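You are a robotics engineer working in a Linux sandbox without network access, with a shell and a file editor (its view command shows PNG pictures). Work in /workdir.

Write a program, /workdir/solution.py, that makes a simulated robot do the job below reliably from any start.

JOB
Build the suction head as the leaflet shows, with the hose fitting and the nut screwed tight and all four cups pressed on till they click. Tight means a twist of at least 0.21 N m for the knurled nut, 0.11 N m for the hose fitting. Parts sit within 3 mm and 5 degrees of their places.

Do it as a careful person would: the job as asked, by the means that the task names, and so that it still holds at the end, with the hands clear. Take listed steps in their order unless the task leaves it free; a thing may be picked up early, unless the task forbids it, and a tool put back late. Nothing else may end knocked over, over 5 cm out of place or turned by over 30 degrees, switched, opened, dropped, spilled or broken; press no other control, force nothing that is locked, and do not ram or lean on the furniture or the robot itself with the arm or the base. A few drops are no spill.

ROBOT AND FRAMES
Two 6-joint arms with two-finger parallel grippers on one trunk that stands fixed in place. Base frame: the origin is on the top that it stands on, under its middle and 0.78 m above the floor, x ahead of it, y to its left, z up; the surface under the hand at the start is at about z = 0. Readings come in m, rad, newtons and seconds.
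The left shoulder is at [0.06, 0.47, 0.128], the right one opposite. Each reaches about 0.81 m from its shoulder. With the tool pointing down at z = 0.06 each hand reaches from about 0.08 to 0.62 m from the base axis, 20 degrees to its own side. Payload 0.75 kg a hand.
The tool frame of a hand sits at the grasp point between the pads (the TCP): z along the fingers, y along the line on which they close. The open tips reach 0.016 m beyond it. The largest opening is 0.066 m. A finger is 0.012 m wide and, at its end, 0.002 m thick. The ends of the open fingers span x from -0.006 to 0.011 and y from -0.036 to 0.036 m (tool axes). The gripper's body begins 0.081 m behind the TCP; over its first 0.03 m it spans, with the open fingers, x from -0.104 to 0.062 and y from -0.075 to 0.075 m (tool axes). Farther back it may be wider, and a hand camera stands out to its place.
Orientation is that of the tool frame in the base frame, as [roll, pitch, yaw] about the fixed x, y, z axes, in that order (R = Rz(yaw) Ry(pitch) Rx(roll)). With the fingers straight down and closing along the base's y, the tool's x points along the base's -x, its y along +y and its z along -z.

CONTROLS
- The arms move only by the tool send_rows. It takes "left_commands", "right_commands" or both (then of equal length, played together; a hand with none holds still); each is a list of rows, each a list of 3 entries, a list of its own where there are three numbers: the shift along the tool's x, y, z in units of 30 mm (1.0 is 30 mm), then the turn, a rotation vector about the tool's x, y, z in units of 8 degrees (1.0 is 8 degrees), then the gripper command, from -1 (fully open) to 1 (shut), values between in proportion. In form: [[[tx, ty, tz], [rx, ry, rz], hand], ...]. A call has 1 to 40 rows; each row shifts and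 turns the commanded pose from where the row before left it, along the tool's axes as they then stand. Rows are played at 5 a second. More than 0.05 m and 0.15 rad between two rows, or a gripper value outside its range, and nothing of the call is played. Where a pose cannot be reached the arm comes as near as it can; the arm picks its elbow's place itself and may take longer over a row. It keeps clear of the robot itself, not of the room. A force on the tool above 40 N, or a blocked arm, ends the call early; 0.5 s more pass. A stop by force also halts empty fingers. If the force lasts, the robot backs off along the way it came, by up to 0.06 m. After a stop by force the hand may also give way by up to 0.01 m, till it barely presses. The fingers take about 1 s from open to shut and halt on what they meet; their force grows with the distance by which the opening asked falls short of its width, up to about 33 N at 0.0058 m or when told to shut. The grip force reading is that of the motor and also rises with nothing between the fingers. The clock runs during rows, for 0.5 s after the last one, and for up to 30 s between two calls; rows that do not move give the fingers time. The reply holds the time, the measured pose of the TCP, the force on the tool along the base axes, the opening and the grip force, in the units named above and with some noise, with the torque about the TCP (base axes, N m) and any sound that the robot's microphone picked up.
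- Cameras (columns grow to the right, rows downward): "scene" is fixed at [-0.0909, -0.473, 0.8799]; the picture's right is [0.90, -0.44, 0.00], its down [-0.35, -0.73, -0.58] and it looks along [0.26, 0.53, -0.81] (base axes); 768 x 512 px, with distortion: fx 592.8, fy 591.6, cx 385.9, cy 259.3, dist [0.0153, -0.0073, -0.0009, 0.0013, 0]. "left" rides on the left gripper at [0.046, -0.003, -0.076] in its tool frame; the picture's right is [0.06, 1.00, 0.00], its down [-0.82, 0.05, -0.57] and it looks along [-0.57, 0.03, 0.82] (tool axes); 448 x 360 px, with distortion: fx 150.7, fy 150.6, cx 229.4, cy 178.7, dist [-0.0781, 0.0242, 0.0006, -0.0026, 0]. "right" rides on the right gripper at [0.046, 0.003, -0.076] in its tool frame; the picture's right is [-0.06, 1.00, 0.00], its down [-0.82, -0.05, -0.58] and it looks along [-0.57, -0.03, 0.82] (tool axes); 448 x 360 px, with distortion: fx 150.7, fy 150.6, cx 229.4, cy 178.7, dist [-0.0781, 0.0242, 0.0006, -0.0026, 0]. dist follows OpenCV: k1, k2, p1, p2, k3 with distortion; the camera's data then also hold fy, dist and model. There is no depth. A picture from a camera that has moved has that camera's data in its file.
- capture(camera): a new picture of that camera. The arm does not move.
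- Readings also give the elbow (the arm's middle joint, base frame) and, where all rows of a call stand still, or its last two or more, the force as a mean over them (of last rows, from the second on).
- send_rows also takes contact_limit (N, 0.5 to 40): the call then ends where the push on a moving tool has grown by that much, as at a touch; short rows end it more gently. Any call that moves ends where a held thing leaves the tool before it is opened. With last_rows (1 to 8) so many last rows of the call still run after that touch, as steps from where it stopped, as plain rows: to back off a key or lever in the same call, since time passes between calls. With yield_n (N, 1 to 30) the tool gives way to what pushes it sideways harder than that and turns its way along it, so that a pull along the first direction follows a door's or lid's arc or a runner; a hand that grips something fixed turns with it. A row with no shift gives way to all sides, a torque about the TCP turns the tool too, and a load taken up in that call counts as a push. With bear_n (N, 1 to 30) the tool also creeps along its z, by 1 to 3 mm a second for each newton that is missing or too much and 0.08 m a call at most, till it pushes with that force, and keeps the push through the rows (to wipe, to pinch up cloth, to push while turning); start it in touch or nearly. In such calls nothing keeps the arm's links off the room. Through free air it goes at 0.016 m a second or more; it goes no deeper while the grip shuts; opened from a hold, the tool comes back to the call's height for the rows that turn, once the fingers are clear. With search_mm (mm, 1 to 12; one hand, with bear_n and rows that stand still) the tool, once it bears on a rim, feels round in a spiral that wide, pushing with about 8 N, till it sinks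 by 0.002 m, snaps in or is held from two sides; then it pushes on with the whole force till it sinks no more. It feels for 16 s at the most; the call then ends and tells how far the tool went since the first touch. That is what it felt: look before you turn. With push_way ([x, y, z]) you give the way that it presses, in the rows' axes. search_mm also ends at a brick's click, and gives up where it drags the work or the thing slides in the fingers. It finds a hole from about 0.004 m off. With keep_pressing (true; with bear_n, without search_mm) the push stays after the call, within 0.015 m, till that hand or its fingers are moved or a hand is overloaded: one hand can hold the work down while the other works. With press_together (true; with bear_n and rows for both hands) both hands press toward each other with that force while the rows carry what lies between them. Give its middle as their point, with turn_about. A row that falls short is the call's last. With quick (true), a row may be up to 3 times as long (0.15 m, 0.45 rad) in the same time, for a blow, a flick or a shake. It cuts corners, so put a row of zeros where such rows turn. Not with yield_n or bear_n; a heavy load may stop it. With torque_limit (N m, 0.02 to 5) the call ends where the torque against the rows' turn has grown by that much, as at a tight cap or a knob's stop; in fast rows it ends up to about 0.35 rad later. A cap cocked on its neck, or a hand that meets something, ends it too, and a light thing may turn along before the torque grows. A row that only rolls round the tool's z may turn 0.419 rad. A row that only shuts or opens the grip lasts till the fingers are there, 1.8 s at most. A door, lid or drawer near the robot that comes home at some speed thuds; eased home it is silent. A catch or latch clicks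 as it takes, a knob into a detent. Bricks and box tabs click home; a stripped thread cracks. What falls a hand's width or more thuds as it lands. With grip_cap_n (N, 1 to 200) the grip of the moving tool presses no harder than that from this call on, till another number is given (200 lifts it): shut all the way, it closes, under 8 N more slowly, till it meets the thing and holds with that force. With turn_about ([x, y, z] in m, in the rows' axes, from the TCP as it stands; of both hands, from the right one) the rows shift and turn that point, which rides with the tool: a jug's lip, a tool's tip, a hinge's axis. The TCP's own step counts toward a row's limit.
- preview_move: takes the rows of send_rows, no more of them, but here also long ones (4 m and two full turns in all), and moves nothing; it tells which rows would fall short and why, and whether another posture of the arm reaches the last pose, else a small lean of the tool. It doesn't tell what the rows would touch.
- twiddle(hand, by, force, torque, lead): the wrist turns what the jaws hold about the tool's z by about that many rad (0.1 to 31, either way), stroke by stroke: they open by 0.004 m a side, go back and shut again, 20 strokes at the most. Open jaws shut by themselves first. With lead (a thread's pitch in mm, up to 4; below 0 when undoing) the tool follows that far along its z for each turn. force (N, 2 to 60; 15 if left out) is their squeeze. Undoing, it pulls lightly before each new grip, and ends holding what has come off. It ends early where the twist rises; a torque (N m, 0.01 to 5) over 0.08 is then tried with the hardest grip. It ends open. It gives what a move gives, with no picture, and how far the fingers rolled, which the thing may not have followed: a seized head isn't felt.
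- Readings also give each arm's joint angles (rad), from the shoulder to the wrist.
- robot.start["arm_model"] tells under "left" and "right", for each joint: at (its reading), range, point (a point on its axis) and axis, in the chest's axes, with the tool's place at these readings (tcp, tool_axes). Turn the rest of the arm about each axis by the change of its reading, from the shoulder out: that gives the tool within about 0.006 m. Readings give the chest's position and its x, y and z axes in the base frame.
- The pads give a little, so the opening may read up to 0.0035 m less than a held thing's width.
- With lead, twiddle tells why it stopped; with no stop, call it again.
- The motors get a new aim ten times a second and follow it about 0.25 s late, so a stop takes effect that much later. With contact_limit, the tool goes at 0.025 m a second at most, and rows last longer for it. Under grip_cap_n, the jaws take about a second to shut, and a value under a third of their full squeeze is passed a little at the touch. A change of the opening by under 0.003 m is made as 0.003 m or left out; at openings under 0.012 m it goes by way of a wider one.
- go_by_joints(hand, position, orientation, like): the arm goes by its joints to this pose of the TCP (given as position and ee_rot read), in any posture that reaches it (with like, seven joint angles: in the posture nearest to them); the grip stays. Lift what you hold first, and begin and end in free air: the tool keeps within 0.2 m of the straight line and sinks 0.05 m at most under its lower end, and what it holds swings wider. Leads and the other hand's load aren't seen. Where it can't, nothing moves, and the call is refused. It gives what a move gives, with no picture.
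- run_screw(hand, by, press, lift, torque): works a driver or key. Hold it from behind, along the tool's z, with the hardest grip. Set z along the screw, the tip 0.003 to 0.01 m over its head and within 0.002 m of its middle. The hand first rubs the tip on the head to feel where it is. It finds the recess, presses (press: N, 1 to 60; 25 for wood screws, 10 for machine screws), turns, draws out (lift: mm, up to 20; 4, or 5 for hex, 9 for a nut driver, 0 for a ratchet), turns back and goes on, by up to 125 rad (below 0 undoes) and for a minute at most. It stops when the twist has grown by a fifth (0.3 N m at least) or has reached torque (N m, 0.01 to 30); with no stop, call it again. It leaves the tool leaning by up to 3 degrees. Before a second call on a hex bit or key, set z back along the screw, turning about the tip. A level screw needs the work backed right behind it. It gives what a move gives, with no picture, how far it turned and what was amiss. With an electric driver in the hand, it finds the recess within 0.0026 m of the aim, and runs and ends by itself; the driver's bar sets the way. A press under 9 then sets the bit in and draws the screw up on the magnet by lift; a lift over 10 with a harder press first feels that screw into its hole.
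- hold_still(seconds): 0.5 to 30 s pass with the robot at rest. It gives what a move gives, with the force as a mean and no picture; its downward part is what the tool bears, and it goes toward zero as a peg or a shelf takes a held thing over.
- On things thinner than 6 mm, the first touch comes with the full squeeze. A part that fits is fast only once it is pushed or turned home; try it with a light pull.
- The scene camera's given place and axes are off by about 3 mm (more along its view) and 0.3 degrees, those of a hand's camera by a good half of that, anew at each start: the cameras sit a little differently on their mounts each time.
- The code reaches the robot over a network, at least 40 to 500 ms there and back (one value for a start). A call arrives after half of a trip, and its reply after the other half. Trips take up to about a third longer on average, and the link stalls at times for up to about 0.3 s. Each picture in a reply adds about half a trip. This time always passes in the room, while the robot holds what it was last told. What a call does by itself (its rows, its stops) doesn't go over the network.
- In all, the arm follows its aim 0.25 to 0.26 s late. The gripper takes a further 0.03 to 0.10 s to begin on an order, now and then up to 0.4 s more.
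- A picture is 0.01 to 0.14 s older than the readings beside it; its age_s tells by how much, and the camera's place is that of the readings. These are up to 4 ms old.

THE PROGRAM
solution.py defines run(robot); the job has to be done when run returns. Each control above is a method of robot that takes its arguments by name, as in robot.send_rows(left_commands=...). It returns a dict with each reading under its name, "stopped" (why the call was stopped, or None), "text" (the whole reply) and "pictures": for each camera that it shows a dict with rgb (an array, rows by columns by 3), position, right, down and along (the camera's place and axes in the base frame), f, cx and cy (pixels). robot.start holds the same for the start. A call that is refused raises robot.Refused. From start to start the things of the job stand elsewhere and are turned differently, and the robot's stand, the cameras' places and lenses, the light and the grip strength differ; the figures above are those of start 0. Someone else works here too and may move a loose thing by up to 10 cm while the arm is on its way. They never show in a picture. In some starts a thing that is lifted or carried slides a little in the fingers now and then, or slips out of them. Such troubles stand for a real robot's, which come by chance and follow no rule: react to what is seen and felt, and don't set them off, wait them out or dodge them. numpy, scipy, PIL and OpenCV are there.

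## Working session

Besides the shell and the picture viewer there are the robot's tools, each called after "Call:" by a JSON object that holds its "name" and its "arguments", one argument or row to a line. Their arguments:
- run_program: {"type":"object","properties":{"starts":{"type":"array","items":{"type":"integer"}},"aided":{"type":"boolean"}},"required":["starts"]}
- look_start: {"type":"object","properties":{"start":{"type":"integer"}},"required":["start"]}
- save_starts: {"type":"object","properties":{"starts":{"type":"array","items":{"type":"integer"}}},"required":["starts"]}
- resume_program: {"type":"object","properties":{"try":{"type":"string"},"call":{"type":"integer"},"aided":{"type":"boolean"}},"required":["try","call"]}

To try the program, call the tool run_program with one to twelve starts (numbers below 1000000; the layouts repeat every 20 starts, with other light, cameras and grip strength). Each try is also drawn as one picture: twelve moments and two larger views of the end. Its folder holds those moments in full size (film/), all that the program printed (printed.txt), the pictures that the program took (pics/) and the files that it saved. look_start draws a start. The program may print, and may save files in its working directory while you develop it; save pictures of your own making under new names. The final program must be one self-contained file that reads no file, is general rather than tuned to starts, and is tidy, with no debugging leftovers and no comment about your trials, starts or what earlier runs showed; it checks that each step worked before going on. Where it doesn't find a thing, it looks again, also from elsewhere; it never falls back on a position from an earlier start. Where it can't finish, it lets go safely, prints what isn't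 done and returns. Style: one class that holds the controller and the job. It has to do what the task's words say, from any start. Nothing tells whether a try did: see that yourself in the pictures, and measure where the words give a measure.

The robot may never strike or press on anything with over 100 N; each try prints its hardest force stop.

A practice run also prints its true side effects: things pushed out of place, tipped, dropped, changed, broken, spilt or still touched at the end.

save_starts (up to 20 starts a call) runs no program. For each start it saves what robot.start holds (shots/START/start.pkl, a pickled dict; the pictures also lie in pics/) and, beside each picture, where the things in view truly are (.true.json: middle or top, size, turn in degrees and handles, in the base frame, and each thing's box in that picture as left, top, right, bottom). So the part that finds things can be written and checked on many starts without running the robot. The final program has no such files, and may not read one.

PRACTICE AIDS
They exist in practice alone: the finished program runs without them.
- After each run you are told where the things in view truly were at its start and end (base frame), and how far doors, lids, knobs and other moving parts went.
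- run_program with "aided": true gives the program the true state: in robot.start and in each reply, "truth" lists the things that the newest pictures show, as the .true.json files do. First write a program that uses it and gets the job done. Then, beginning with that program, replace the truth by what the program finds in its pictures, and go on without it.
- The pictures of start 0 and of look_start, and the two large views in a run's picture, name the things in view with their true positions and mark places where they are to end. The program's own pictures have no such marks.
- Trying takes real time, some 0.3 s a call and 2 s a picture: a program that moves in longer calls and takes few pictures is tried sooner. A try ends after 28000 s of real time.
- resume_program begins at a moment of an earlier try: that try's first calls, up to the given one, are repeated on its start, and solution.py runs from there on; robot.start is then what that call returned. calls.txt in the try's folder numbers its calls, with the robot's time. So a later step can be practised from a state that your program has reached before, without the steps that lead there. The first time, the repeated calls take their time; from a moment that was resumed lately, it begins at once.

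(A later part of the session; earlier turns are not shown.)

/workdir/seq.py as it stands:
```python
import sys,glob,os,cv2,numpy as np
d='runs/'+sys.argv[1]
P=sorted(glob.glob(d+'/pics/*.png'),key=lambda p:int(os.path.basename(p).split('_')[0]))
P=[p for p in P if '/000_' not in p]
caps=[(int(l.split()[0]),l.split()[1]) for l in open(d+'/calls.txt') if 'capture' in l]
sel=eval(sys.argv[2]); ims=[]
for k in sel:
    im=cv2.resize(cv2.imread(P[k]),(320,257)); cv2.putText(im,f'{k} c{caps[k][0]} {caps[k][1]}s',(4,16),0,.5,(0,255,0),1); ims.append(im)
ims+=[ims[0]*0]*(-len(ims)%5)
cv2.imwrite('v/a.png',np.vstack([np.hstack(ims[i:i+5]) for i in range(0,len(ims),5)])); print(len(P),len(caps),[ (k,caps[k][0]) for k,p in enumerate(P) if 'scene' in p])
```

```bash
cd /workdir && sed -n 1010,1520p solution.py
```

```text
                                          like=np.insert(arm.q * arm.signs, 2, 0).tolist()))
        arm.command, arm.synced = T, True

    @staticmethod
    def rebase(arm):
        arm.command, arm.synced = arm.base, False

    def send(self, arm, commands, **options):
        """Plays commanded poses as rows. Gives the last reply."""
        rows = []
        for goal in commands:
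            step = step_to(goal, arm.command)
            rolls = norm(np.cross(step[:3], arm.command[:3, 2])) < 1e-8
            parts = 1 + int(max(norm(step[:3]) / (0.415 if rolls else 0.145), norm(step[3:]) / 0.048))
            for _ in range(parts):
                R = arm.command[:3, :3]
                shift, turn = step[3:] @ R / parts / 0.03, step[:3] @ R / parts / (8 * DEG)
                rows.append([shift.tolist(), turn.round(7).tolist(), float(np.clip(1 - 2 * arm.asked / OPEN, -1, 1))])
                arm.command = moved(arm.command, step / parts)
        for first in range(0, len(rows), 40):
            reply = self.read(self.robot.send_rows(**{arm.name + '_commands': rows[first:first + 40]}, **options))
            reply['cut'] = bool(reply['stopped']) or any('out of reach' in key for key in reply)
            if reply['cut'] or 'bear_n' in options:
                self.rebase(arm)
                break
        if arm.held is not None and arm.gap < arm.held.how.gaps[0] - 2 * MM:
            thing, arm.held = arm.held, None
            self.lose(thing)
            raise RuntimeError(f'the {thing.kind} slipped out of the fingers')
        return reply

    def nudge(self, arm, step, rows=5, **options):
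        """Turns and shifts the commanded pose evenly, along the base's axes."""
        start = arm.command
        return self.send(arm, [moved(start, step * min(k / rows, 1)) for k in range(1, rows + 2)], **options)

    def glide(self, arm, T, rows=5, **options):
        """Moves the tool straight to a true pose."""
        q = inverse(arm, self.reading_for(arm, T))
        return self.nudge(arm, step_to(moved(self.command_for(arm, q), arm.offset), arm.command), rows, **options)

    def push(self, arm, force, rows=5):
        """Pushes down with about that force on what the tool touches."""
        return self.nudge(arm, step_to(moved(self.command_for(arm, arm.q, force), arm.offset), arm.command), rows)

    def roll(self, arm, turn, pace, sink=0.0, **options):
        """Turns the tool about its own axis, by pace radians a row, after a step along that axis."""
        angles = np.linspace(0, turn, 2 + int(abs(turn) / pace))
        return self.send(arm, [arm.command @ pose(rot(EZ * a), EZ * sink) for a in angles], **options)

    def approach(self, arm, goal, heights):
        """Comes down to heights (mm) over the pose that goal() gives; each stage makes up for the last one's error."""
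        for height in heights:
            T = shifted(goal(), EZ * height * MM)
            reply = self.glide(arm, T)
            if reply['cut'] or reply[arm.name + '_force'][2] > 6 + FRICTION / norm((T[:3, 3] - arm.shoulder)[:2]):
                raise RuntimeError(f'the {arm.name} hand met something')
            self.correct(arm, step_to(T, self.where(arm)))

    @staticmethod
    def correct(arm, error):
        arm.offset = np.clip(arm.offset + 0.6 * error, -spread(2, 16), spread(2, 16))

    def ease(self, arm):
        """Takes back most of the command's lead, so that the hand doesn't creep on."""
        arm.offset = 0.4 * arm.offset
        self.push(arm, 0, 1)

    def shake(self, arm, T, force, radius):
        """Circles round a true pose while pushing down; that frees the joints and finds a hole."""
        centre = moved(self.command_for(arm, inverse(arm, self.reading_for(arm, T)), force), arm.offset)
        radii = radius * np.minimum(np.sin(np.linspace(0, np.pi, 20)) * 3, 1)
        self.send(arm, [shifted(centre, r * rot(EZ * k * 0.75)[0]) for k, r in enumerate(radii)])

    def rise(self, arm, height):
        return self.nudge(arm, np.r_[0, 0, 0, EZ * (height + (8 + 3 * self.load(arm)) * MM)], 5 + self.load(arm))

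    def obstacles(self, ignore):
        held = [arm.held for arm in self.arms if arm.held is not None]
        return [thing for thing in self.things if thing not in (*ignore, *held) and thing.parent not in held]

    def clearance(self, poses, points, ignore=(), radii=0.0):
        """For each pose, how far the points that ride on it stay from the work area's bounds and from all things."""
        world = apply(poses, points)
        result = ((world @ FENCE[:, :3].T + FENCE[:, 3]).min(-1) - radii).min(-1)
        for thing in self.obstacles(ignore):
            back = inv(self.where(thing))
            near = distance(thing.shape, apply(back, poses[:, :3, 3]), 0) < norm(points).max() + 0.06
            if near.any():
                gaps = distance(thing.shape, apply(back, world[near]), 0.02 + np.max(radii)) - radii
                result[near] = np.minimum(result[near], gaps.min(-1))
        return result

    def hand_clearance(self, poses, gap, ignore=()):
        """The clearance of the hand's points from the things, and of the things' corners from the gripper's body."""
        points = hand_points(gap)
        wrist = np.outer([-165, -200], EZ) * MM
        radii = np.r_[np.where(points[:, 2] < -0.08, 3 * MM, 0), 0.04, 0.04]
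        corners = np.vstack([apply(self.where(thing), thing.shape.skin) for thing in self.obstacles(ignore)])
        corners = apply(np.linalg.inv(poses), corners[corners[:, 2] > 0.02])
        return np.minimum(self.clearance(poses, np.vstack([points, wrist]), ignore, radii),
                          distance(WRIST, corners).min(-1) - 2 * MM)

    @staticmethod
    def comfort(arm, poses):
        """Joint angles of poses, and how far inside the arm's range they are, in radians."""
        q = inverse(arm, poses)
        margins = np.concatenate([q - arm.limits[:, 0] - RESERVE, arm.limits[:, 1] - RESERVE - q,
                                  q[..., 4:5] - STRAIGHT_WRIST, q[..., 2:3] - arm.bend - 0.3], -1)
        return q, np.nan_to_num(margins.min(-1), nan=-1)

    def doubt(self, poses):
        """How near tool poses are to those at which something went wrong."""
        return sum(np.exp(-(norm(poses[..., :3, 3] - T[:3, 3]) / 0.06) ** 2
                          - ((poses[..., :3, :3] - T[:3, :3]) ** 2).sum((-1, -2)) / 0.6) for T in self.bad_poses)

    def route(self, arm, goal, offsets):
        """Joint angles on a way to a read pose: straight out by an offset, on by the joints, and straight in."""
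        pace = 0.5 if self.load(arm) else arm.pace
        out, back = (inverse(arm, np.array([shifted(T, offset * k)
                                            for k in np.linspace(0, 1, 2 + int(norm(offset) / 0.022 / pace))]))
                     for T, offset in zip((arm.base, goal), offsets))
        ends = np.vstack([out[1:], back])
        if not ((ends > arm.limits[:, 0]) & (ends < arm.limits[:, 1])).all():
            return None
        fine = np.linspace(out[-1], back[-1], 200)
        poses = forward(arm, fine)[0]
        turn = norm(np.diff(poses[:, :3, :3], axis=0).reshape(-1, 9)) / np.sqrt(2)
        rows = np.r_[0, np.cumsum(np.maximum(norm(np.diff(poses[:, :3, 3], axis=0)) / 0.04, turn / 0.13))] / pace
        middle = fine[np.searchsorted(rows, np.linspace(0, rows[-1], int(rows[-1]) + 2)[1:-1])]
        path = np.vstack([arm.q, out[1:], middle, back[::-1]])
        path = path[np.r_[abs(np.diff(path, axis=0)).max(1) > 1e-6, True]]
        return path if abs(np.diff(path, axis=0)).max(initial=0) < 1.5 else None

    def spare_room(self, arm, path):
        """By how much the hand and its load keep more room on a way than they need; less will do near its ends."""
        dense = np.vstack([np.linspace(a, b, 3, endpoint=False) for a, b in zip(path, path[1:])] + [path[-1:]])
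        poses = forward(arm, dense)[0] @ inv(arm.base) @ self.where(arm)
        room, points = self.hand_clearance(poses, max(arm.gap, arm.asked)), np.zeros((1, 3))
        if arm.held is not None:
            points = apply(self.between(arm, arm.held), arm.held.shape.skin)
            room = np.minimum(room, self.clearance(poses, points))
        track = apply(poses, points)
        from_ends = np.minimum(*(norm(track - end).max(1) for end in track[[0, -1]]))
        needed = np.minimum((18 + 3 * self.load(arm)) * MM, min(room[0], room[-1]) - 3 * MM + 0.3 * from_ends)
        return (room - needed).min()

    def strain(self, arm, path):
        """From 0 to 1, how much joint angles on a way ask of the arm under a heavy load.

        Far out the shoulder can hold and lower it but not raise it, and a stretched elbow's friction reads as a force.
        """
        raised = np.maximum(-np.diff(path[:, 1]), 0) @ ramp(path[1:, 1], 0.35, 0.5)
        stretched = max(0, min(path[0, 2] - 0.1, path[-1, 2] - 0.1, 1.1) - path[:, 2].min())
        return np.tanh(self.load(arm) * (2 * raised + 0.3 * stretched))

    def best_route(self, arm, goal):
        """A way over what stands between the hand and a read pose; failing that, one of many ways round it."""
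        ends = np.array([arm.base[:3, 3], goal[:3, 3]])
        ways = (0, 0), (0.08, 0), (0.12, 0), (0.16, 0.04), (0.2, 0.1), (0.24, 0.18)
        if self.load(arm):
            ways = product(np.arange(0.06, 0.19, 0.02), product([[0], [-0.015], [-0.03]], [[0], [0.025], [0.05]]))
        over = [np.maximum(height - ends[:, 2:], 0) * EZ + inward * unit((arm.shoulder - ends) * [1, 0.5, 0])
                for height, inward in ways]
        around = np.random.default_rng(len(self.bad_poses)).uniform([-0.05, -0.1, 0], [0.15, 0.1, 0.14], (80, 2, 3))
        best = -1, None
        for k, offsets in enumerate(over + list(around)):
            path = self.route(arm, goal, offsets)
            spare = -1 if path is None else self.spare_room(arm, path)
            if spare > -0.01:
                best = max(best, (spare - 0.01 * self.strain(arm, path), path), key=MERIT)
            if best[0] >= (0 if k < len(over) - 1 else -4 * MM):
                break
        if best[1] is None:
            raise RuntimeError(f'no free way for the {arm.name} arm')
        return best[1]

    def travel(self, arm, T):
        """Moves through free air to a true pose. Under a heavy load the joints' friction may stop it on the way."""
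        self.target = T
        for _ in range(5 if self.load(arm) else 1):
            if not arm.synced:
                self.sync(arm)
            path = self.best_route(arm, self.reading_for(arm, T))
            arm.offset, arm.parked = DESCENT, False
            if not self.send(arm, [self.command_for(arm, q) for q in [*path[1:], path[-1]]])['cut']:
                return
        arm.pace = 0.4
        raise RuntimeError(f'the {arm.name} arm was stopped on its way')

    def park(self, arm):
        if not arm.parked:
            self.travel(arm, pose(rot(-np.sign(arm.shoulder[1]) * 0.3 * EZ) @ DOWN, arm.shoulder + [0.2, 0, 0.11]))
            arm.parked = True

    def make_way(self, arm):
        self.park(self.arms[arm is self.arms[0]])

    def set_jaws(self, arm, gap, **options):
        """Opens or shuts the fingers while the arm stands still. Gives the opening that they reach."""
        arm.asked = gap
        self.send(arm, [arm.command] * 2, **options)
        return arm.gap

    # ------------------------------------------------------------ looking

    def observe(self, camera):
        """Takes a picture and fits the large things to it, leaving out those that it doesn't show in their places."""
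        view, arm = self.snap(camera), camera.parent
        if arm is not None and arm.held is None and camera.checks < 3:
            before = self.x.copy(), self.P
            (_, share), = self.fit(Record(**{**vars(view), 'clear': view.free, 'maps': {}}), [arm.fingers])
            if share > 0.7:
                camera.checks += 1
            else:
                self.x, self.P = before
        things = [thing for thing in self.slabs if not thing.lost]
        view.scores = dict.fromkeys(self.slabs, (0, 0.0))
        while things:
            before = self.x.copy(), self.P
            scores = self.fit(view, things)
            view.scores.update(zip(things, scores))
            misfit = [(0.55 - share) * min(count, 60) for count, share in scores]
            if max(misfit) <= 0:
                break
            self.x, self.P = before
            things.pop(np.argmax(misfit))
        view.eye = self.between(self.board, camera)
        self.take_white(view)
        view.maps = {}
        return view

    def check(self, arm, *things):
        """Takes a picture, and fails where it shows that one of the things is not where it should be."""
        view = self.observe(arm.camera)
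        for thing in things:
            if thing in self.parts:
                size, share, _ = self.shown([view], thing, spread(1, 1.2))
                there = size < 60 or share > 0.15
            else:
                there = self.confirm(view, thing)
            if not there:
                if thing.seat is not None and not thing.fast:
                    thing.aim, thing.seat = thing.seat, None
                raise RuntimeError(f'the {thing.kind} is not where it was')

    def shown(self, views, part, sigma):
        """The length of a part's edges in pictures, the share of them that is seen, and the pose that fits."""
        patches = self.patches(views, part.kind, self.colour_spot(part), [part])
        _, share, T = self.match(patches, part.shape, self.where(part), sigma, (1.5, 1, 0, 0))
        size = sum(self.evidence(patch, part.shape, T, T[None], 0)[1] for patch in patches)
        return size, share, T

    def confirm(self, view, thing):
        """Whether a picture allows that a large thing is at its place, or near it."""
        def pooled(scores):
            counts, shares = np.transpose(scores)
            return counts.sum(), counts @ shares / max(counts.sum(), 1)

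        group = [slab for slab in self.slabs if slab is thing or slab.parent is thing is self.block]
        count, share = pooled([view.scores[slab] for slab in group])
        if count < 40 or share > 0.5:
            return True
        before = self.x.copy(), self.P.copy()
        self.loosen(thing, spread(3, [6, 6, 3]) if thing.parent in self.arms else spread([0.5, 0.5, 3], [6, 6, 0.5]))
        count, share = pooled(self.fit(view, group))
        if share < 0.65:
            self.x, self.P = before
        return share >= 0.65 or thing is self.board

    def viewpoint(self, arm, point, side, ignore):
        """The best tool pose for a close look at a point; side sets the camera off to one side."""
        yaw, tilt, span = (a.ravel() for a in np.meshgrid(np.arange(-180, 180, 15) * DEG, np.arange(-10, 41, 10) * DEG,
                                                           [0.125, 0.15, 0.18, 0.23]))
        poses = np.tile(np.eye(4), (len(yaw), 1, 1))
        R = poses[:, :3, :3] = turns(2, yaw) @ DOWN @ turns(1, -tilt)
        eyes = point - span[:, None] * (R @ unit(np.array([-0.1, side, 1])))
        poses[:, :3, 3] = eyes - R @ arm.camera.base[:3, 3]
        q, comfort = self.comfort(arm, poses)
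        merit = np.minimum(comfort, 0.25) - 4 * span - 0.3 * abs(tilt) - 0.15 * abs(q - arm.q).max(1)
        merit -= self.doubt(poses)
        for thing in self.things:
            if thing not in ignore:
                back = inv(self.where(thing))
                merit -= 0.5 * hides(thing.shape, apply(back, point), apply(back, eyes), 3 * MM)
        for k in np.argsort(-np.where(comfort > 0.1, merit, -9))[:150]:
            if comfort[k] > 0.1 and self.hand_clearance(poses[k:k + 1], OPEN)[0] > 0.015:
                return poses[k]
        raise RuntimeError('a place cannot be looked at')

    def nearest_arm(self, thing):
        return min(self.arms, key=lambda arm: norm(arm.shoulder - self.where(thing)[:3, 3]))

    def close_looks(self, arm, point, ignore):
        views = []
        self.make_way(arm)
        arm.asked = OPEN
        for side in (-0.35, 0.35):
            self.travel(arm, self.viewpoint(arm, point, side, ignore))
            views.append(self.observe(arm.camera))
        return views

    def survey(self, attempt):
        """Pictures of the whole work area from all cameras; each attempt takes them from other places."""
        for arm in self.arms:
            arm.asked = OPEN
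            self.park(arm)
        for thing in self.slabs:
            thing.guess = 0.3, None
        views = [self.seek_slabs(self.scene)]
        middle = 0 if self.board.lost else self.where(self.board)[1, 3]
        for arm in self.arms:
            side = np.sign(arm.shoulder[1])
            for x, y, z, yaw, tilt in SURVEY:
                T = pose(rot(EZ * side * (yaw - 30 * (attempt % 3)) * DEG) @ DOWN @ rot(-EY * tilt * DEG),
                         [x, side * (y + 0.05 * (attempt % 2)) + middle, z + 0.015 * (attempt % 3)])
                if self.comfort(arm, T)[1] > 0.06 and self.hand_clearance(T[None], OPEN)[0] > 0.01:
                    self.travel(arm, T)
                    views.append(self.seek_slabs(arm.camera))
            self.park(arm)
        for thing in self.slabs:
            if thing.lost and thing.guess[1] is not None:
                self.put(thing, self.board, thing.guess[1], spread(2, 4))
        return views

    def seek_slabs(self, camera):
        """Takes a picture and searches it for the large things that are lost."""
        view = self.observe(camera)
        for thing, height, sigma in ((self.board, 6, spread([0.05, 0.05, 1], [6, 6, 0.1])),
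                                     (self.gasket, 17, spread([0.1, 0.1, 2], [6, 6, 0.2])),
                                     (self.plate, 22, spread([0.1, 0.1, 2], [6, 6, 0.2])),
                                     (self.block, 37, spread([3, 3, 2], [6, 6, 3]))):
            if thing.lost and (thing is self.board or not self.board.lost):
                if thing.misses and thing in (self.gasket, self.plate):
                    top = thing.shape.high[2] / MM
                    self.find_slab(view, thing, {6 + top: [0], 14 + top: [0, -45, 45], 30 + top: [0]},
                                   spread([5, 5, 3], 6))
                else:
                    self.find_slab(view, thing, {height: [0]}, sigma)
                if thing is not self.board:
                    self.loosen(thing, spread(0.3, 1.0))
        view.eye, view.maps = self.between(self.board, camera), {}
        return view

    def search(self, views, kind):
        """Looks in pictures for the lost parts of a kind; places where they proved not to be come last."""
        def trust(point):
            return 0.45 ** sum(norm(point - T[:3, 3]) < 0.03 for part in lost for T in part.misses)

        lost = [part for part in self.parts if part.kind == kind and part.lost]
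        spots = self.spots(views, lost) if lost else []
        doubted, found = sum(trust(point) < 1 for point, _ in spots), []
        for point, strength in spots[:doubted + (8 if kind == 'nut' else len(lost) + 3)]:
            _, share, T = self.fit_part(views, kind, point, lost)
            if share * strength ** 0.3 > (0.06 if kind == 'fitting' else 0.1):
                found.append((share * strength ** 0.5 * trust(point), T))
        for _, T in sorted(found, key=MERIT, reverse=True):
            taken = [part for part in self.parts if not part.lost
                     and distance(part.shape, apply(inv(self.where(part)) @ T, SHAPES[kind].skin)).min() < -2 * MM]
            if lost and not taken:
                part = lost.pop()
                part.parent, part.base, part.lost = self.board, inv(self.where(self.board)) @ T, False

    def colour_spot(self, part):
        return apply(self.where(part), part.shape.coloured.middle)

    def inspect(self, thing):
        """Takes two close looks at a loose thing and corrects its pose. Tells whether it is there."""
        arm = self.nearest_arm(thing)
        if thing in self.slabs:
            self.loosen(thing, spread([0.3, 0.3, 1], [2, 2, 0.3]))
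            views = self.close_looks(arm, self.where(thing)[:3, 3], [thing])
            view = views[-1]
            return (self.confirm(view, thing) and max(view.scores[thing][0] for view in views) > 30
                    and self.colour_share(view, thing, likeness(view.image, view.wood, thing.kind)) > 0.2)
        spot = self.colour_spot(thing)
        views = self.close_looks(arm, spot, [thing])
        fits = [self.fit_part(views, thing.kind, spot, [thing], self.where(thing))]
        if fits[0][1] < 0.4:
            near = [point for point, _ in self.spots(views, [thing]) if norm((point - spot)[:2]) < 0.04]
            fits += [self.fit_part(views, thing.kind, point, [thing]) for point in near[:2]]
        _, share, T = max(fits, key=MERIT)
        thing.base = inv(self.where(thing.parent)) @ T
        return share > (0.28 if thing is self.nut else 0.21)

    def locate(self, thing):
        """Makes sure of where a loose thing is; if it is not there, searches for it from more and more places."""
        for attempt in range(11):
            if not thing.lost:
                try:
                    if self.inspect(thing):
                        return
                except RuntimeError:
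                    self.lose(thing, missed=True)
                    raise
                self.lose(thing, missed=True)
            if attempt % 2 == 0:
                views = self.survey(attempt // 2)
            if thing in self.parts:
                self.search(views, thing.kind)
        raise RuntimeError(f'the {thing.kind} was not found')

    # ------------------------------------------------------------ planning grasps

    def grips(self, thing, tilts):
        """Tool poses in a thing's frame: rows by tilt against its axis (and by shift), columns by turn about it.

        Fingers that lean over a stem's collar take the stem farther from it.
        """
        if thing in self.parts:
            poses = pointing(tilts, np.arange(0, 360, 10) * DEG) @ pose(p=-PAD if len(tilts) > 1 else -PAD * EZ)
            farther = np.interp(abs(tilts) / DEG, [80, 110, 130], [0, 5, 11]) * MM * (thing in self.stems)
            return shifted(poses, np.outer(thing.how.height + farther, EZ)[:, None])
        poses = pointing(tilts, [0, np.pi]) @ pose(p=-PAD)
        poses[..., 2, 3] = thing.how.height - (poses[..., 2, :3] @ hand_points(0).T).min(-1)
        return np.vstack([shifted(poses, thing.shape.middle * EX + (np.outer([x, -x], EX) + z * EZ) * MM)
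                          for x, z in [(0, 0), (-25, 0), (25, 0)] + [(0, 12)] * (thing is self.block)])

    def rate(self, arm, poses, gap, ignore, lift=0.0):
        """The merit of tool poses for taking or leaving a thing; below -5 where they can't be used."""
        flat = poses.reshape(-1, 4, 4)
        q, comfort = self.comfort(arm, flat)
        comfort = np.minimum(comfort, self.comfort(arm, shifted(flat, 0.05 * EZ))[1])
        merit = np.full(len(flat), -9.0)
        good = np.flatnonzero((comfort > 0.06) & (flat[:, 2, 2] < -0.4))
        if len(good):
            good = good[self.hand_clearance(shifted(flat[good], lift * EZ), gap, ignore) > 0.3 * MM]
        if len(good):
            room = np.min([self.hand_clearance(shifted(flat[good], z * EZ), gap, ignore)
                           for z in (0.006, 0.024, 0.045)], 0)
            merit[good] = (np.minimum(room, 0.008) / 0.008 + 2 * np.minimum(comfort[good], 0.3) - 9 * (room < 1.5 * MM)
                           - 0.8 * (1 + flat[good, 2, 2]) - 0.04 * abs(q[good, 5]) - 0.05 * abs(q[good, 3])
                           - 1.5 * np.tanh(0.7 * self.doubt(flat[good])))
        return merit.reshape(poses.shape[:-2])

    def rate_grips(self, arm, thing, poses):
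        return self.rate(arm, poses, thing.how.opening, [thing], (5 if thing in self.slabs else 1.5) * MM)

    @staticmethod
    def overreach(arm, start, goal, grips):
        """The cost of carrying a heavy thing far from the shoulder, and most of all inward from there."""
        first, last = (np.maximum(norm((T @ grips)[..., :2, 3] - arm.shoulder[:2]) - 0.45, 0) for T in (start, goal))
        return 10 * (first + last) + 30 * np.clip(first - last, 0, 0.04)

    def plan(self, thing, goals, tilts):
        """The best way to take a thing and to set it at one of the goals with the same grip.

        All things but the block may arrive turned about their own axis, as far as their shape allows.
        """
        grips, best = self.grips(thing, tilts), None
        cost = abs(tilts) * (0 if tilts is ALL_TILTS else 0.5)
        if thing in self.stems:
            cost += np.interp(abs(tilts) / DEG, [90, 130, 140], [0, 0.5, 20])
        if thing in self.slabs:
            cost = np.add.outer([0, 1, 1, 2], 4 * cost).ravel()
        for arm in self.arms:
            take = self.rate_grips(arm, thing, self.where(thing) @ grips)
            if thing is self.fitting:
                take -= 0.3 * (np.arange(36) % 6 != 3)
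            rows = np.flatnonzero(take.max(1) > -5)
            for goal in goals if len(rows) else ():
                leave = self.rate_grips(arm, thing, goal @ grips[rows])
                merit = (take[rows] - cost[rows, None])[:, :, None] + leave[:, None]
                if thing is self.block:
                    merit -= 9 * (1 - np.eye(2)) + self.overreach(arm, self.where(thing), goal, grips[rows])[..., None]
                k, first, last = np.unravel_index(merit.argmax(), merit.shape)
                if merit.max() > (best.merit if best else -4):
                    grip = grips[rows[k], first]
                    best = Record(merit=merit.max(), arm=arm, grip=grip, goal=goal @ grips[rows[k], last] @ inv(grip))
        return best

    def plan_if(self, supposed, T, thing, goals, tilts):
        """The plan that there would be if something lay at another pose."""
        base, supposed.base = supposed.base, inv(self.where(supposed.parent)) @ T
        if supposed.slot is not None:
            supposed.base = moved(supposed.base, -self.x[supposed.slot])
        way = self.plan(thing, goals, tilts)
        supposed.base = base
        return way

    def gap_between(self, part, form, T):
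        """How far a part is from a shape at a pose."""
        return distance(form, apply(inv(T) @ self.where(part), part.shape.skin), 0.1).min()

    def loose_parts(self):
        return [part for part in self.parts if not part.lost and part.seat is None]

    def upright(self, part):
        return angle(self.where(part)[:3, 2], EZ) < 8 * DEG

    def free_spots(self, part, near, avoid):
        """Upright poses on the board with room round them, those near a point first; avoid is a shape and its pose."""
        xs, ys = np.meshgrid(np.arange(-0.105, 0.11, 0.015), np.arange(-0.3, 0.31, 0.015))
        poses = self.where(self.board) @ np.array([pose(p=[x, y, self.board_top]) for x, y in zip(xs.flat, ys.flat)])
        points = np.vstack([ring(0, 0, z, r, 12)[:, :3] for z, r in ((7, 14), (7, 28), (18, 28))])
        poses = poses[self.clearance(poses, points, [part]) > 5 * MM]
        if avoid:
            poses = poses[distance(avoid[0], apply(inv(avoid[1]), poses[:, :3, 3]), 0.1) > 0.07]
        chosen = []
        for T in poses[np.argsort(norm(poses[:, :3, 3] - near))]:
            if all(norm(T[:3, 3] - other[:3, 3]) > 0.04 for other in chosen):
                chosen.append(T)
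        return chosen[:16]

    def plan_touch(self, thing, tilts, offset=np.zeros(3)):
        """The best way to set the shut fingertips on a thing's top and to move them on by an offset."""
        T = self.where(thing)
        plumb = apply(T, thing.shape.middle) + np.outer(np.arange(0, 0.04, 0.25 * MM), EZ)
        top = plumb[np.argmax(distance(thing.shape, apply(inv(T), plumb)) > 0)]
        poses = shifted(pointing(tilts, np.arange(0, 360, 30) * DEG) @ pose(p=-FINGERTIP), top).reshape(-1, 4, 4)
        ends = np.array([poses, shifted(poses, offset)])
```

```bash
cd /workdir && python3 seq.py 051_start301 "list(range(0,100,5))" | cut -c1-1500; ls runs/051_start301/film; awk '{print $4}' runs/051_start301/calls.txt | sort | uniq -c; grep -v -E "capture|send_rows" runs/051_start301/calls.txt | head -80 | tr '\n' ';'
```

```text
1210 1210 [(0, 5), (20, 61), (36, 98), (37, 99), (50, 127), (65, 159), (82, 201), (83, 202), (110, 286), (113, 292), (126, 320), (150, 408), (151, 409), (177, 517), (190, 545), (203, 573), (216, 601), (241, 704), (242, 705), (263, 773), (266, 779), (279, 807), (299, 865), (300, 866), (319, 922), (320, 923), (343, 1001), (344, 1002), (361, 1049), (364, 1055), (384, 1126), (387, 1132), (402, 1172), (403, 1173), (416, 1201), (429, 1231), (430, 1232), (443, 1260), (456, 1288), (467, 1311), (468, 1312), (481, 1341), (494, 1369), (507, 1397), (520, 1426), (533, 1454), (544, 1477), (545, 1478), (558, 1506), (571, 1534), (584, 1562), (597, 1591), (610, 1620), (623, 1648), (634, 1671), (635, 1672), (648, 1700), (659, 1723), (660, 1724), (671, 1747), (672, 1748), (683, 1771), (696, 1801), (709, 1829), (722, 1857), (735, 1885), (746, 1908), (747, 1909), (760, 1937), (773, 1965), (784, 1988), (797, 2017), (810, 2046), (823, 2074), (834, 2097), (835, 2098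), (848, 2126), (859, 2149), (860, 2150), (871, 2173), (884, 2203), (897, 2231), (910, 2259), (921, 2282), (922, 2283), (933, 2306), (946, 2334), (959, 2362), (970, 2385), (971, 2386), (984, 2414), (997, 2443), (1010, 2471), (1023, 2499), (1036, 2527), (1047, 2550), (1048, 2551), (1061, 2579), (1072, 2602), (1073, 2603), (1084, 2626), (1097, 2654), (1110, 2682), (1123, 2710), (1136, 2738), (1149, 2766), (1160, 2789), (1171, 2812), (1184, 2840), (1197, 2868)]
00_0s.png
01_1996s.png
02_3438s.png
03_4056s.png
04_4445s.png
05_4768s.png
06_5079s.png
07_5324s.png
08_5495s.png
09_5645s.png
10_5919s.png
11_6142s.png
   1210 capture
      5 go_by_joints
   1682 send_rows
1 0.9 s go_by_joints;3 5.0 s go_by_joints;510 1126.3 s go_by_joints;771 1672.1 s go_by_joints;1047 2255.7 s go_by_joints;
```

```bash
cd /workdir && sed -n 1520,2022p solution.py
```

```text
        ends = np.array([poses, shifted(poses, offset)])
        merits = np.array([self.rate(arm, ends, 0, [thing], 2 * MM).min(0) for arm in self.arms])
        side, k = np.unravel_index(merits.argmax(), merits.shape)
        return Record(arm=self.arms[side], grip=inv(T) @ poses[k]) if merits.max() > -5 else None

    def roll_range(self, arm, part):
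        """The lowest and highest angle of the last joint to which the open hand can roll without touching anything."""
        angles = np.arange(-2.7, 2.71, 0.1)
        poses = np.array([shifted(self.where(arm), -EZ * 2 * MM) @ pose(rot(EZ * (a - arm.q[5]))) for a in angles])
        blocked = angles[self.hand_clearance(poses, part.how.opening, [part, self.block, self.plate]) < 5 * MM]
        return max(blocked[blocked < arm.q[5]] + 0.1, default=-2.7), min(blocked[blocked > arm.q[5]] - 0.1, default=2.7)

    # ------------------------------------------------------------ taking and leaving

    def reach_round(self, arm, thing, grip):
        """Brings the open fingers down round a thing, making sure on the way that it is still there."""
        def goal():
            return self.where(thing) @ grip

        self.make_way(arm)
        arm.asked = thing.how.opening
        self.travel(arm, shifted(goal(), EZ * 0.04))
        self.check(arm, thing)
        self.approach(arm, goal, (24, 14))
        self.check(arm, thing)
        self.approach(arm, goal, (7, 3, 0))
        self.ease(arm)

    def touch(self, arm, thing, grip):
        """Brings the shut fingertips down on a thing."""
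        def goal():
            return self.where(thing) @ grip

        self.make_way(arm)
        arm.asked = 30 * MM
        self.travel(arm, shifted(goal(), EZ * 0.03))
        self.check(arm, self.block, thing)
        arm.asked = 0
        self.approach(arm, goal, (18, 10, 5, 2))
        self.glide(arm, shifted(goal(), -EZ * 3 * MM))

    def shut(self, arm, thing):
        gap = self.set_jaws(arm, 0, grip_cap_n=thing.how.squeeze)
        if not thing.how.gaps[0] < gap < thing.how.gaps[1]:
            if thing in self.loose_parts():
                self.lose(thing, missed=True)
            raise RuntimeError(f'the {thing.kind} is not in the fingers')

    def take(self, arm, thing, grip):
        """Grips a thing and lifts it. The thin gasket is taken a little deeper at each new attempt."""
        self.reach_round(arm, thing, shifted(grip, -EZ * MM * min(thing.attempts, 2) * (thing is self.gasket)))
        thing.attempts += 1
        self.shut(arm, thing)
        thing.home = self.where(thing)
        self.hand_over(thing, arm)
        arm.held, T = thing, thing.base
        centre = apply(T, thing.how.height * EZ)
        turn = swing(T[:3, 1], T[:3, 1] * EY) if thing in self.slabs else swing(T[:3, 2], T[:3, 2] * [1, 0, 1])
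        thing.base = pose(turn, centre * [1, 0, 1]) @ shifted(T, -centre)
        self.view_load(arm)
        self.rise(arm, 0.04)

    def view_load(self, arm, *others):
        """Checks other things and, with a large thing in the hand, looks how it lies in the fingers."""
        large = [arm.held] if arm.held in self.slabs else []
        for thing in large:
            self.loosen(thing, spread([0.3, 1.5, 0.3], [1.5, 0.2, 1.5]))
        self.check(arm, *large, *others)

    def line_up(self, arm, base, seat, entry):
        """Brings the held thing to just above a pose in another thing's frame. Gives what yields the tool's goal."""
        def goal():
            return self.where(base) @ seat @ inv(self.between(arm, arm.held))

        over = shifted(goal(), EZ * (entry + 0.022))
        if arm.held in self.slabs and base is self.block:
            side = self.where(base)[:3, 1] * np.sign(self.where(base)[:3, 1] @ (arm.shoulder - over[:3, 3]))
            self.travel(arm, shifted(over, 0.045 * side))
            self.view_load(arm, base, *[stem for stem in self.stems if stem.seat is not None])
        self.travel(arm, over)
        self.view_load(arm, base)
        self.approach(arm, goal, entry / MM + np.array([14, 8]))
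        self.view_load(arm, base)
        self.approach(arm, goal, entry / MM + np.array([4.5, 2]))
        return goal

    def sink(self, arm, goal, depth, entry):
        """Lowers the held thing to a height over its goal, shaking it where it sticks. Gives the way that is left."""
        def height():
            return (self.where(arm) - goal())[2, 3]

        stuck = 0
        while height() > depth + MM and stuck < (4 if height() > depth + 3.5 * MM else 1):
            before = height()
            if not stuck:
                self.glide(arm, shifted(goal(), EZ * max(before - 6 * MM, depth - 2 * MM)))
            if before - height() < 2 * MM and height() > depth + MM:
                radius = (3 + stuck * (1.4 if height() > entry - 3 * MM else 0.4)) * MM
                self.shake(arm, shifted(goal(), EZ * height()), min(3 + 2 * stuck, 7), radius)
                error = step_to(shifted(goal(), EZ * min(before, height())), self.where(arm))
                self.correct(arm, error if height() > entry - 3 * MM else error * np.r_[0, 0, 0, EZ])
            stuck = 0 if before - height() > 1.5 * MM else stuck + 1
        return height() - depth

    def release(self, arm, parent):
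        thing = arm.held
        self.ease(arm)
        self.hand_over(thing, parent)
        arm.held = None
        self.set_jaws(arm, thing.how.opening)
        self.rise(arm, 0.04)

    def set_down(self, arm, T):
        """Sets the held thing down on the board."""
        goal = self.line_up(arm, self.board, inv(self.where(self.board)) @ T, 0)
        self.glide(arm, shifted(goal(), -EZ * 2 * MM))
        thing = arm.held
        self.release(arm, self.board)
        if thing in self.slabs:
            self.put(thing, self.board, inv(self.where(self.board)) @ T, spread([0.2, 0.2, 1.5], [3, 3, 1.5]))

    def move(self, thing, goals, tilts):
        """Takes a thing to the first of some places on the board that it can be taken to. Tells whether it could."""
        for first in range(0, len(goals), 4):
            way = self.plan(thing, goals[first:first + 4], tilts)
            if way:
                self.take(way.arm, thing, way.grip)
                self.set_down(way.arm, way.goal)
                return True
        return False

    def handy_places(self, part, avoid):
        """Poses near the arms: on its side where the part can be stood up from there, and then upside down."""
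        spots = [T for arm in self.arms
                 for T in self.free_spots(part, arm.shoulder * [1, 0.5, 0] + 0.26 * EX, avoid)[:2]]
        rated = []
        for spot in spots:
            for yaw, tilt in [(yaw, 90) for yaw in range(0, 360, 45)] + [(0, 180)] * (180 in part.shape.rests):
                T = spot @ pose(rot(EZ * yaw * DEG) @ rot(EY * tilt * DEG)) @ pose(p=-part.shape.middle)
                T = self.dropped(part.shape, T, [part])
                way = self.plan_if(part, T, part, [spot], TILTS[::3])
                if way or tilt == 180:
                    rated.append(((way.merit if way else -9) - norm(T[:3, 3] - self.where(part)[:3, 3]), T))
        return [T for _, T in sorted(rated, key=MERIT, reverse=True)]

    def stand_up(self, part, near, avoid=None):
        """Stands a part up near a point, or puts it where that is easier. Tells whether it could."""
        return (self.move(part, self.free_spots(part, near, avoid), TILTS)
                or self.move(part, self.handy_places(part, avoid), ALL_TILTS))

    def slides(self, thing, tilts):
        """Level offsets by which a thing can slide freely to where it can be taken, the best first."""
        T, ways = self.where(thing), turns(2, np.arange(0, 360, 15) * DEG)[..., 0]
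        offsets = ways[:, None] * np.arange(5, 95, 5)[:, None] * MM
        track = shifted(np.tile(T, (offsets.size // 3, 1, 1)), offsets.reshape(-1, 3) + 2.5 * MM * EZ)
        touching = min(self.clearance(shifted(T, 2.5 * MM * EZ)[None], thing.shape.skin, [thing])[0] - 0.3 * MM, 0)
        free = self.clearance(track, thing.shape.skin, [thing]).reshape(len(ways), -1) > touching
        offsets = offsets[np.logical_and.accumulate(free, 1)]
        if thing in self.parts:
            offsets = offsets[norm(offsets) > 0.018][::5]
        level = pose(swing(T[:3, 2], EZ) @ T[:3, :3], T[:3, 3]) if thing in self.slabs else T
        grips = level @ self.grips(thing, tilts)
        grips = grips[grips[..., 2, 2] < -0.9]
        if not len(offsets) * len(grips):
            return []
        poses = shifted(np.tile(grips, (len(offsets), 1, 1, 1)), offsets[:, None])
        merit = np.max([self.rate_grips(arm, thing, poses).max(1) for arm in self.arms], 0) - 10 * norm(offsets)
        return [offsets[k] for k in np.argsort(-merit) if merit[k] > -5]

    def make_room(self, thing, goals, tilts):
        """Takes away a part that keeps the hand from a thing, or draws the thing aside. Tells whether it could."""
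        T = self.where(thing)
        near = [part for part in self.loose_parts()
                if part is not thing and self.gap_between(part, thing.shape, T) < 0.05]
        return (any(self.plan_if(part, NOWHERE, thing, goals, tilts) and self.clear_away(part, thing.shape, T)
                    for part in near)
                or thing is not self.block and any(self.drag(thing, offset) for offset in self.slides(thing, tilts))
                or any(self.clear_away(part, thing.shape, T) for part in near))

    def clear_away(self, part, form, T):
        """Takes a part away from a shape at a pose. Tells whether it could."""
        self.locate(part)
        return self.stand_up(part, self.where(part)[:3, 3], (form, T))

    def drag(self, thing, offset):
        """Draws a thing along what it lies on, with the shut fingertips on its top. Tells whether it could."""
        way = self.plan_touch(thing, SLIGHT_TILTS[::2], offset)
        if way:
            self.touch(way.arm, thing, way.grip)
            self.push(way.arm, 10 if thing is self.plate else 3)
            self.nudge(way.arm, np.r_[0, 0, 0, offset + 4 * MM * unit(offset)], 12)
            self.rise(way.arm, 0.04)
            follows = 1 if thing in self.slabs else 0.6
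            thing.base = shifted(thing.base, follows * offset @ self.where(thing.parent)[:3, :3])
            if thing in self.slabs:
                self.loosen(thing, spread([1, 1, 5], [6, 6, 1]))
        return bool(way)

    # ------------------------------------------------------------ the steps of the leaflet

    def assembly(self):
        return [thing for thing in self.things if self.block in (thing, thing.parent)]

    def block_suits(self, T):
        """Whether the block would lie level and firm at a pose, and not keep the flat parts from being laid on it."""
        def hinders(thing):
            return (not self.plan_if(self.block, T, thing, [T @ pose(p=EZ * thing.how.seat)], SLIGHT_TILTS)
                    and self.plan_if(self.block, NOWHERE, thing, [self.where(thing)], SLIGHT_TILTS))

        corners = apply(inv(self.where(self.board)) @ T, slab((-95, 130), (-18, 18), BLOCK[2]).points)
        level = abs(T[2, 0]) < 1.5 * DEG and abs(T[2, 1]) < 2.5 * DEG
        return (level and (abs(corners[:, :2]) < self.board.shape.high[:2]).all()
                and not any(hinders(thing) for thing in (self.gasket, self.plate) if thing.seat is None))

    def block_places(self):
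        """The best poses for the block on the board, each with its cost and with the loose parts in its way."""
        B = self.where(self.board)
        poses = np.array([B @ pose(rot(EZ * yaw * DEG), [x, y - B[1, 3], self.board_top - self.block.shape.low[2]])
                          for x in np.arange(-0.095, 0.011, 0.015) for y in np.arange(-0.1, 0.07, 0.015)
                          for yaw in (*range(-120, -59, 10), *range(60, 121, 10))])
        room = self.clearance(poses, self.block.shape.skin + 10 * MM * EZ, self.parts + self.assembly())
        places, now = [], self.where(self.block)
        for T in poses[room > 7 * MM]:
            in_way = [part for part in self.loose_parts()
                      if self.gap_between(part, self.block.shape, T) < (0.012 if self.upright(part) else 0.03)]
            reach = max(norm((T[:3, 3] - arm.shoulder)[:2]) for arm in self.arms)
            askew = 0.1 * abs(T[0, 0]) + (abs(T[0, 0]) > 0.2) + 0.02 * angle(T[:3, 0], now[:3, 0])
            places.append((reach + askew + 0.07 * len(in_way) + 2 * max(0, 0.2 - T[0, 3]), T, in_way))
        return sorted(places, key=itemgetter(0))[:40]

    def settle_block(self):
        """Moves the block to a level place between the arms, unless it lies at one."""
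        for _ in range(8):
            self.locate(self.block)
            self.block_ready = self.block_suits(self.where(self.block))
            if self.block_ready:
                return
            places = self.block_places()
            ways = [(self.plan(self.block, [T], SLIGHT_TILTS), cost, T, in_way) for cost, T, in_way in places]
            rated = [(way.merit - 25 * cost, T, in_way) for way, cost, T, in_way in ways if way]
            for _, T, in_way in sorted(rated, key=MERIT, reverse=True):
                if self.block_suits(T) and all(self.clear_away(part, self.block.shape, T) for part in in_way):
                    self.move(self.block, [T], SLIGHT_TILTS)
                    break
            else:
                if not self.make_room(self.block, [T for _, T, _ in places[:8]], SLIGHT_TILTS):
                    break
        raise RuntimeError('the block has no good place')

    def fetch(self, thing, x):
        """Takes a thing in a grip with which it can be put on the block at x. Gives the arm and the thing's seat."""
        tilts = NO_TILT if thing.how.pitch else SLIGHT_TILTS if thing in self.slabs else TILTS
        for _ in range(6):
            self.locate(thing)
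            seat, upright = self.where(self.block) @ pose(p=[x * MM, 0, thing.how.seat]), self.upright(thing)
            way = self.plan(thing, [seat], tilts) if upright or thing.kind not in ('fitting', 'nut', 'cup') else None
            if way:
                seat = inv(self.where(self.block)) @ way.goal
                self.take(way.arm, thing, way.grip)
                return way.arm, seat
            if thing in self.slabs:
                better = self.block_ready = self.make_room(thing, [seat], tilts)
            else:
                better = (self.stand_up(thing, seat[:3, 3] if upright else (seat + self.where(thing))[:3, 3] / 2)
                          or self.make_room(thing, self.handy_places(thing, None)[:8], ALL_TILTS))
            if not better:
                break
        raise RuntimeError(f'the {thing.kind} cannot be brought to its place')

    def mount(self, thing, x):
        """Puts a thing in its place on the block; one with a thread is only started on it."""
        arm, seat = self.fetch(thing, x)
        how, thing.aim, thing.turned = thing.how, seat, 0.0
        for _ in range(3):
            goal = self.line_up(arm, self.block, seat, how.entry)
            depth = how.start
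            if thing is self.gasket:
                depth = max(0, FINGERTIP[2] - self.between(arm, thing)[2, 3])
            left = self.sink(arm, goal, depth, how.entry)
            if left < how.slack:
                break
            self.rise(arm, how.entry - depth - left + 0.02)
            self.shaken(2)
        else:
            raise RuntimeError(f'the {thing.kind} does not go on')
        if how.pitch:
            start = arm.q[5]
            self.roll(arm, min(self.roll_range(arm, thing)[1] - start, 2.5), 0.2, MM, torque_limit=0.1)
            thing.turned = arm.q[5] - start
        self.release(arm, self.block)
        self.shaken(1)
        if thing in self.slabs:
            self.loosen(thing, spread(1, 2))
        else:
            turn = thing.base[:3, :3]
            thing.base = pose(swing(turn[:, 2], EZ) @ turn, seat[:3, 3] + depth * EZ)
        self.check(arm, thing)
        if thing in self.slabs and not self.is_down(thing):
            raise RuntimeError(f'the {thing.kind} is not down')
        thing.aim, thing.seat = None, seat

    def is_down(self, slab):
        T = self.between(self.block, slab)
        error = T[:3, 3] - slab.how.seat * EZ
        return norm(error[:2]) < 6 * MM and abs(error[2]) < 2.5 * MM and max(abs(T[1:3, 0])) < 2 * DEG

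    def make_sure(self, thing):
        """Looks closely whether a thing sits at the place to which it was brought."""
        if thing in self.slabs:
            self.put(thing, self.block, thing.aim, spread(1.5, 2.5))
            there = self.inspect(thing)
            sits = there and self.is_down(thing)
        else:
            height = max(0, thing.how.start - thing.turned * thing.how.pitch / (2 * np.pi))
            thing.parent, thing.base, thing.lost = self.block, shifted(thing.aim, height * EZ), False
            views = self.close_looks(self.nearest_arm(thing), self.colour_spot(thing), [thing])
            sits = there = self.shown(views, thing, spread([1, 1, 20], [1, 1, 1.5]))[1] > 0.24
        thing.aim, thing.seat = None, thing.aim if sits else None
        if not there:
            self.lose(thing)

    def shaken(self, amount):
        """The block and the board may have shifted a little."""
        self.loosen(self.block, amount * spread([0, 0, 0.6], [1.2, 1.2, 0]))
        self.loosen(self.board, amount * spread([0, 0, 0.05], [0.3, 0.3, 0]))

    def tighten(self, part):
        """Runs a started part down its thread, stroke by stroke, and tightens it slowly with the block held down."""
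        way = self.plan(part, [self.where(part)], NO_TILT)
        if way is None:
            raise RuntimeError(f'the {part.kind} cannot be reached')
        arm, how, seated, stops = way.arm, part.how, False, 0
        lead = how.pitch / (2 * np.pi)
        self.reach_round(arm, part, shifted(way.grip, 1.5 * MM * EZ))
        lowest = self.where(arm)[2, 3] - (part.base - part.seat)[2, 3]
        low, high = self.roll_range(arm, part)
        while stops < (1 if part.turned * lead > 0.85 * how.start else 3):
            if part.turned * lead > 2 * how.start:
                part.seat = None
                raise RuntimeError(f'the {part.kind} is not on its thread')
            self.roll(arm, -((arm.q[5] - low) // (60 * DEG)) * 60 * DEG, 0.41)
            self.shut(arm, part)
            start, room = arm.q[5], high - arm.q[5]
            if seated:
                self.push(arm, 12)
                reply = self.roll(arm, min(room, 0.95), 0.025, torque_limit=how.twist)
            else:
                sink = np.clip(self.where(arm)[2, 3] - lowest, 0, room * lead)
                reply = self.roll(arm, room, 0.14, sink, torque_limit=0.07)
            stopped = 'torque grew' in (reply['stopped'] or '')
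            twist = -arm.base[:3, 2] @ reply[arm.name + '_ft_torque']
            part.turned += max(arm.q[5] - start, 0.1)
            part.base = shifted(part.base, -EZ * min((arm.q[5] - start) * lead, (part.base - part.seat)[2, 3]))
            if seated and not reply['cut']:
                self.push(arm, 0, 2)
            self.set_jaws(arm, arm.gap + 12 * MM)
            stops = stops + 1 if seated and stopped else 0
            seated = stopped or seated and abs(twist) > 0.15
        part.fast = True
        turn = self.between(self.block, arm)[:3, :3] @ way.grip[:3, :3].T
        part.base = pose(swing(turn[:, 2], EZ) @ turn, part.seat[:3, 3])
        self.rise(arm, 0.04)
        self.shaken(4)
        self.check(arm, self.block)

    def press(self, cup):
        """Presses a cup on with the shut fingers, harder and harder till it clicks."""
        way = self.plan_touch(cup, NO_TILT)
        if way is None:
            raise RuntimeError('a cup cannot be reached')
        arm = way.arm
        self.touch(arm, cup, way.grip)
        for force in range(14, 50, 5):
            self.sounds.clear()
            reply = self.push(arm, force, 3)
            if reply['cut'] or any('snap' in sound for sound in self.sounds):
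                break
        cup.fast = any('snap' in sound for sound in self.sounds)
        self.push(arm, 0, 2)
        self.rise(arm, 0.03)
        self.shaken(1)
        if not cup.fast:
            raise RuntimeError('the cup does not click')

    def mount_next(self, parts, side):
        """Mounts the loose part that lies farthest to one side on the free place farthest to that side."""
        def turn(part):
            _, y, z = self.where(part)[:3, 3]
            return side * y + 2 * (z > 0.03) - 9 * part.lost

        free = [x for x in BORES if all(part.seat is None or abs(part.seat[0, 3] / MM - x) > 9 for part in parts)]
        self.mount(max((part for part in parts if part.seat is None), key=turn),
                   max(free, key=lambda x: side * x * self.where(self.block)[1, 0]))

    def press_next(self):
        self.press(min((cup for cup in self.cups if not cup.fast), key=lambda cup: self.where(cup)[1, 3]))

    def take_stock(self, attempt):
        """Surveys the work area, and searches for all that is lost or no longer at its place."""
        views = self.survey(attempt)
        if not (self.board.lost or self.block.lost):
            for part in self.loose_parts():
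                size, share, _ = self.shown(views, part, spread(2, 3))
                if size > 150 and share < (0.1 if part is self.fitting else 0.2):
                    self.lose(part)
            for kind in ('stem', 'cup', 'nut', 'fitting'):
                self.search(views, kind)
        self.surveyed = not any(thing.lost for thing in self.slabs)

    def find_all(self):
        """Searches for all things, from more places while something is missing."""
        for attempt in range(3):
            if any(thing.lost for thing in self.slabs + self.parts):
                self.take_stock(attempt)
        if not self.surveyed:
            raise RuntimeError('the board and the large parts were not all found')

    def draw_back(self):
        """Puts down what a hand holds, lets go, and draws the hands back."""
        for arm in self.arms:
            if arm.held is not None:
                self.put_back(arm)
            if not arm.parked:
                self.set_jaws(arm, min(max(arm.gap + 12 * MM, arm.asked), OPEN))
                if self.where(arm)[2, 3] < 0.16:
                    self.rise(arm, 0.05)
                self.park(arm)

    def put_back(self, arm):
        """Sets the held thing down where it was taken or, failing that, on what is under it."""
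        thing = arm.held
        try:
            if thing is not self.block:
                self.rise(arm, max(0.01, 0.12 - self.where(arm)[2, 3]))
            self.set_down(arm, thing.home)
            thing.aim = None
        except (RuntimeError, self.robot.Refused):
            if arm.held is not None:
                self.nudge(arm, np.r_[0, 0, 0, -EZ * self.where(arm)[2, 3]], 30, contact_limit=12 + 4 * self.load(arm))
                self.release(arm, self.board)
                self.lose(thing)

    def recover(self):
        """After a trouble: frees the hands, and makes sure again of where things are."""
        self.draw_back()
        self.shaken(4)
        view = self.seek_slabs(self.scene)
        if not self.block.lost and not self.confirm(view, self.block) and not self.inspect(self.block):
            self.lose(self.block)
        if self.block.lost and self.surveyed:
            self.locate(self.block)
        for thing in self.things:
            if thing.aim is not None:
                self.make_sure(thing)
        self.take_stock(len(self.bad_poses) - 1)

    def steps_left(self):
        """The steps of the leaflet that are not done, in their order."""
        def loose(*things):
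            return any(thing.seat is None for thing in things)

        steps = ((not self.surveyed, 'find the parts', self.find_all),
                 (not self.block_ready, 'lay the block ready', self.settle_block),
                 (loose(self.fitting), 'put in the hose fitting', lambda: self.mount(self.fitting, PORT)),
                 (not self.fitting.fast, 'tighten the hose fitting', lambda: self.tighten(self.fitting)),
                 (loose(self.gasket), 'lay on the gasket', lambda: self.mount(self.gasket, 0)),
                 (loose(*self.stems), 'put in the stems', lambda: self.mount_next(self.stems, -1)),
                 (loose(self.plate), 'lay on the clamp plate', lambda: self.mount(self.plate, 0)),
                 (loose(self.nut), 'put on the nut', lambda: self.mount(self.nut, 0)),
                 (not self.nut.fast, 'tighten the nut', lambda: self.tighten(self.nut)),
                 (loose(*self.cups), 'put on the cups', lambda: self.mount_next(self.cups, 1)),
                 (not all(cup.fast for cup in self.cups), 'press on the cups', self.press_next))
        return [(name, step) for left, name, step in steps if left]

    def attempt(self, *actions):
        """Runs actions. Gives what went wrong, or None."""
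        try:
            for action in actions:
                action()
        except Exception as trouble:
            self.bad_poses.append(self.target)
            return str(trouble)
        return None

    def run(self):
        trouble, failures = None, []
        while self.steps_left() and len(failures) < 40:
            name, step = self.steps_left()[0]
            if failures.count(name) > 12:
                break
            trouble = self.attempt(self.recover if trouble else step)
            failures += [name] * bool(trouble)
        for _ in range(3):
            if self.attempt(self.draw_back) is None:
                break
        if self.steps_left():
            print(f'Not done: {", ".join(name for name, _ in self.steps_left())}. Last trouble: {trouble}.')
        else:
            print('The suction head is built.')


def run(robot):
    SuctionHeadJob(robot).run()
```

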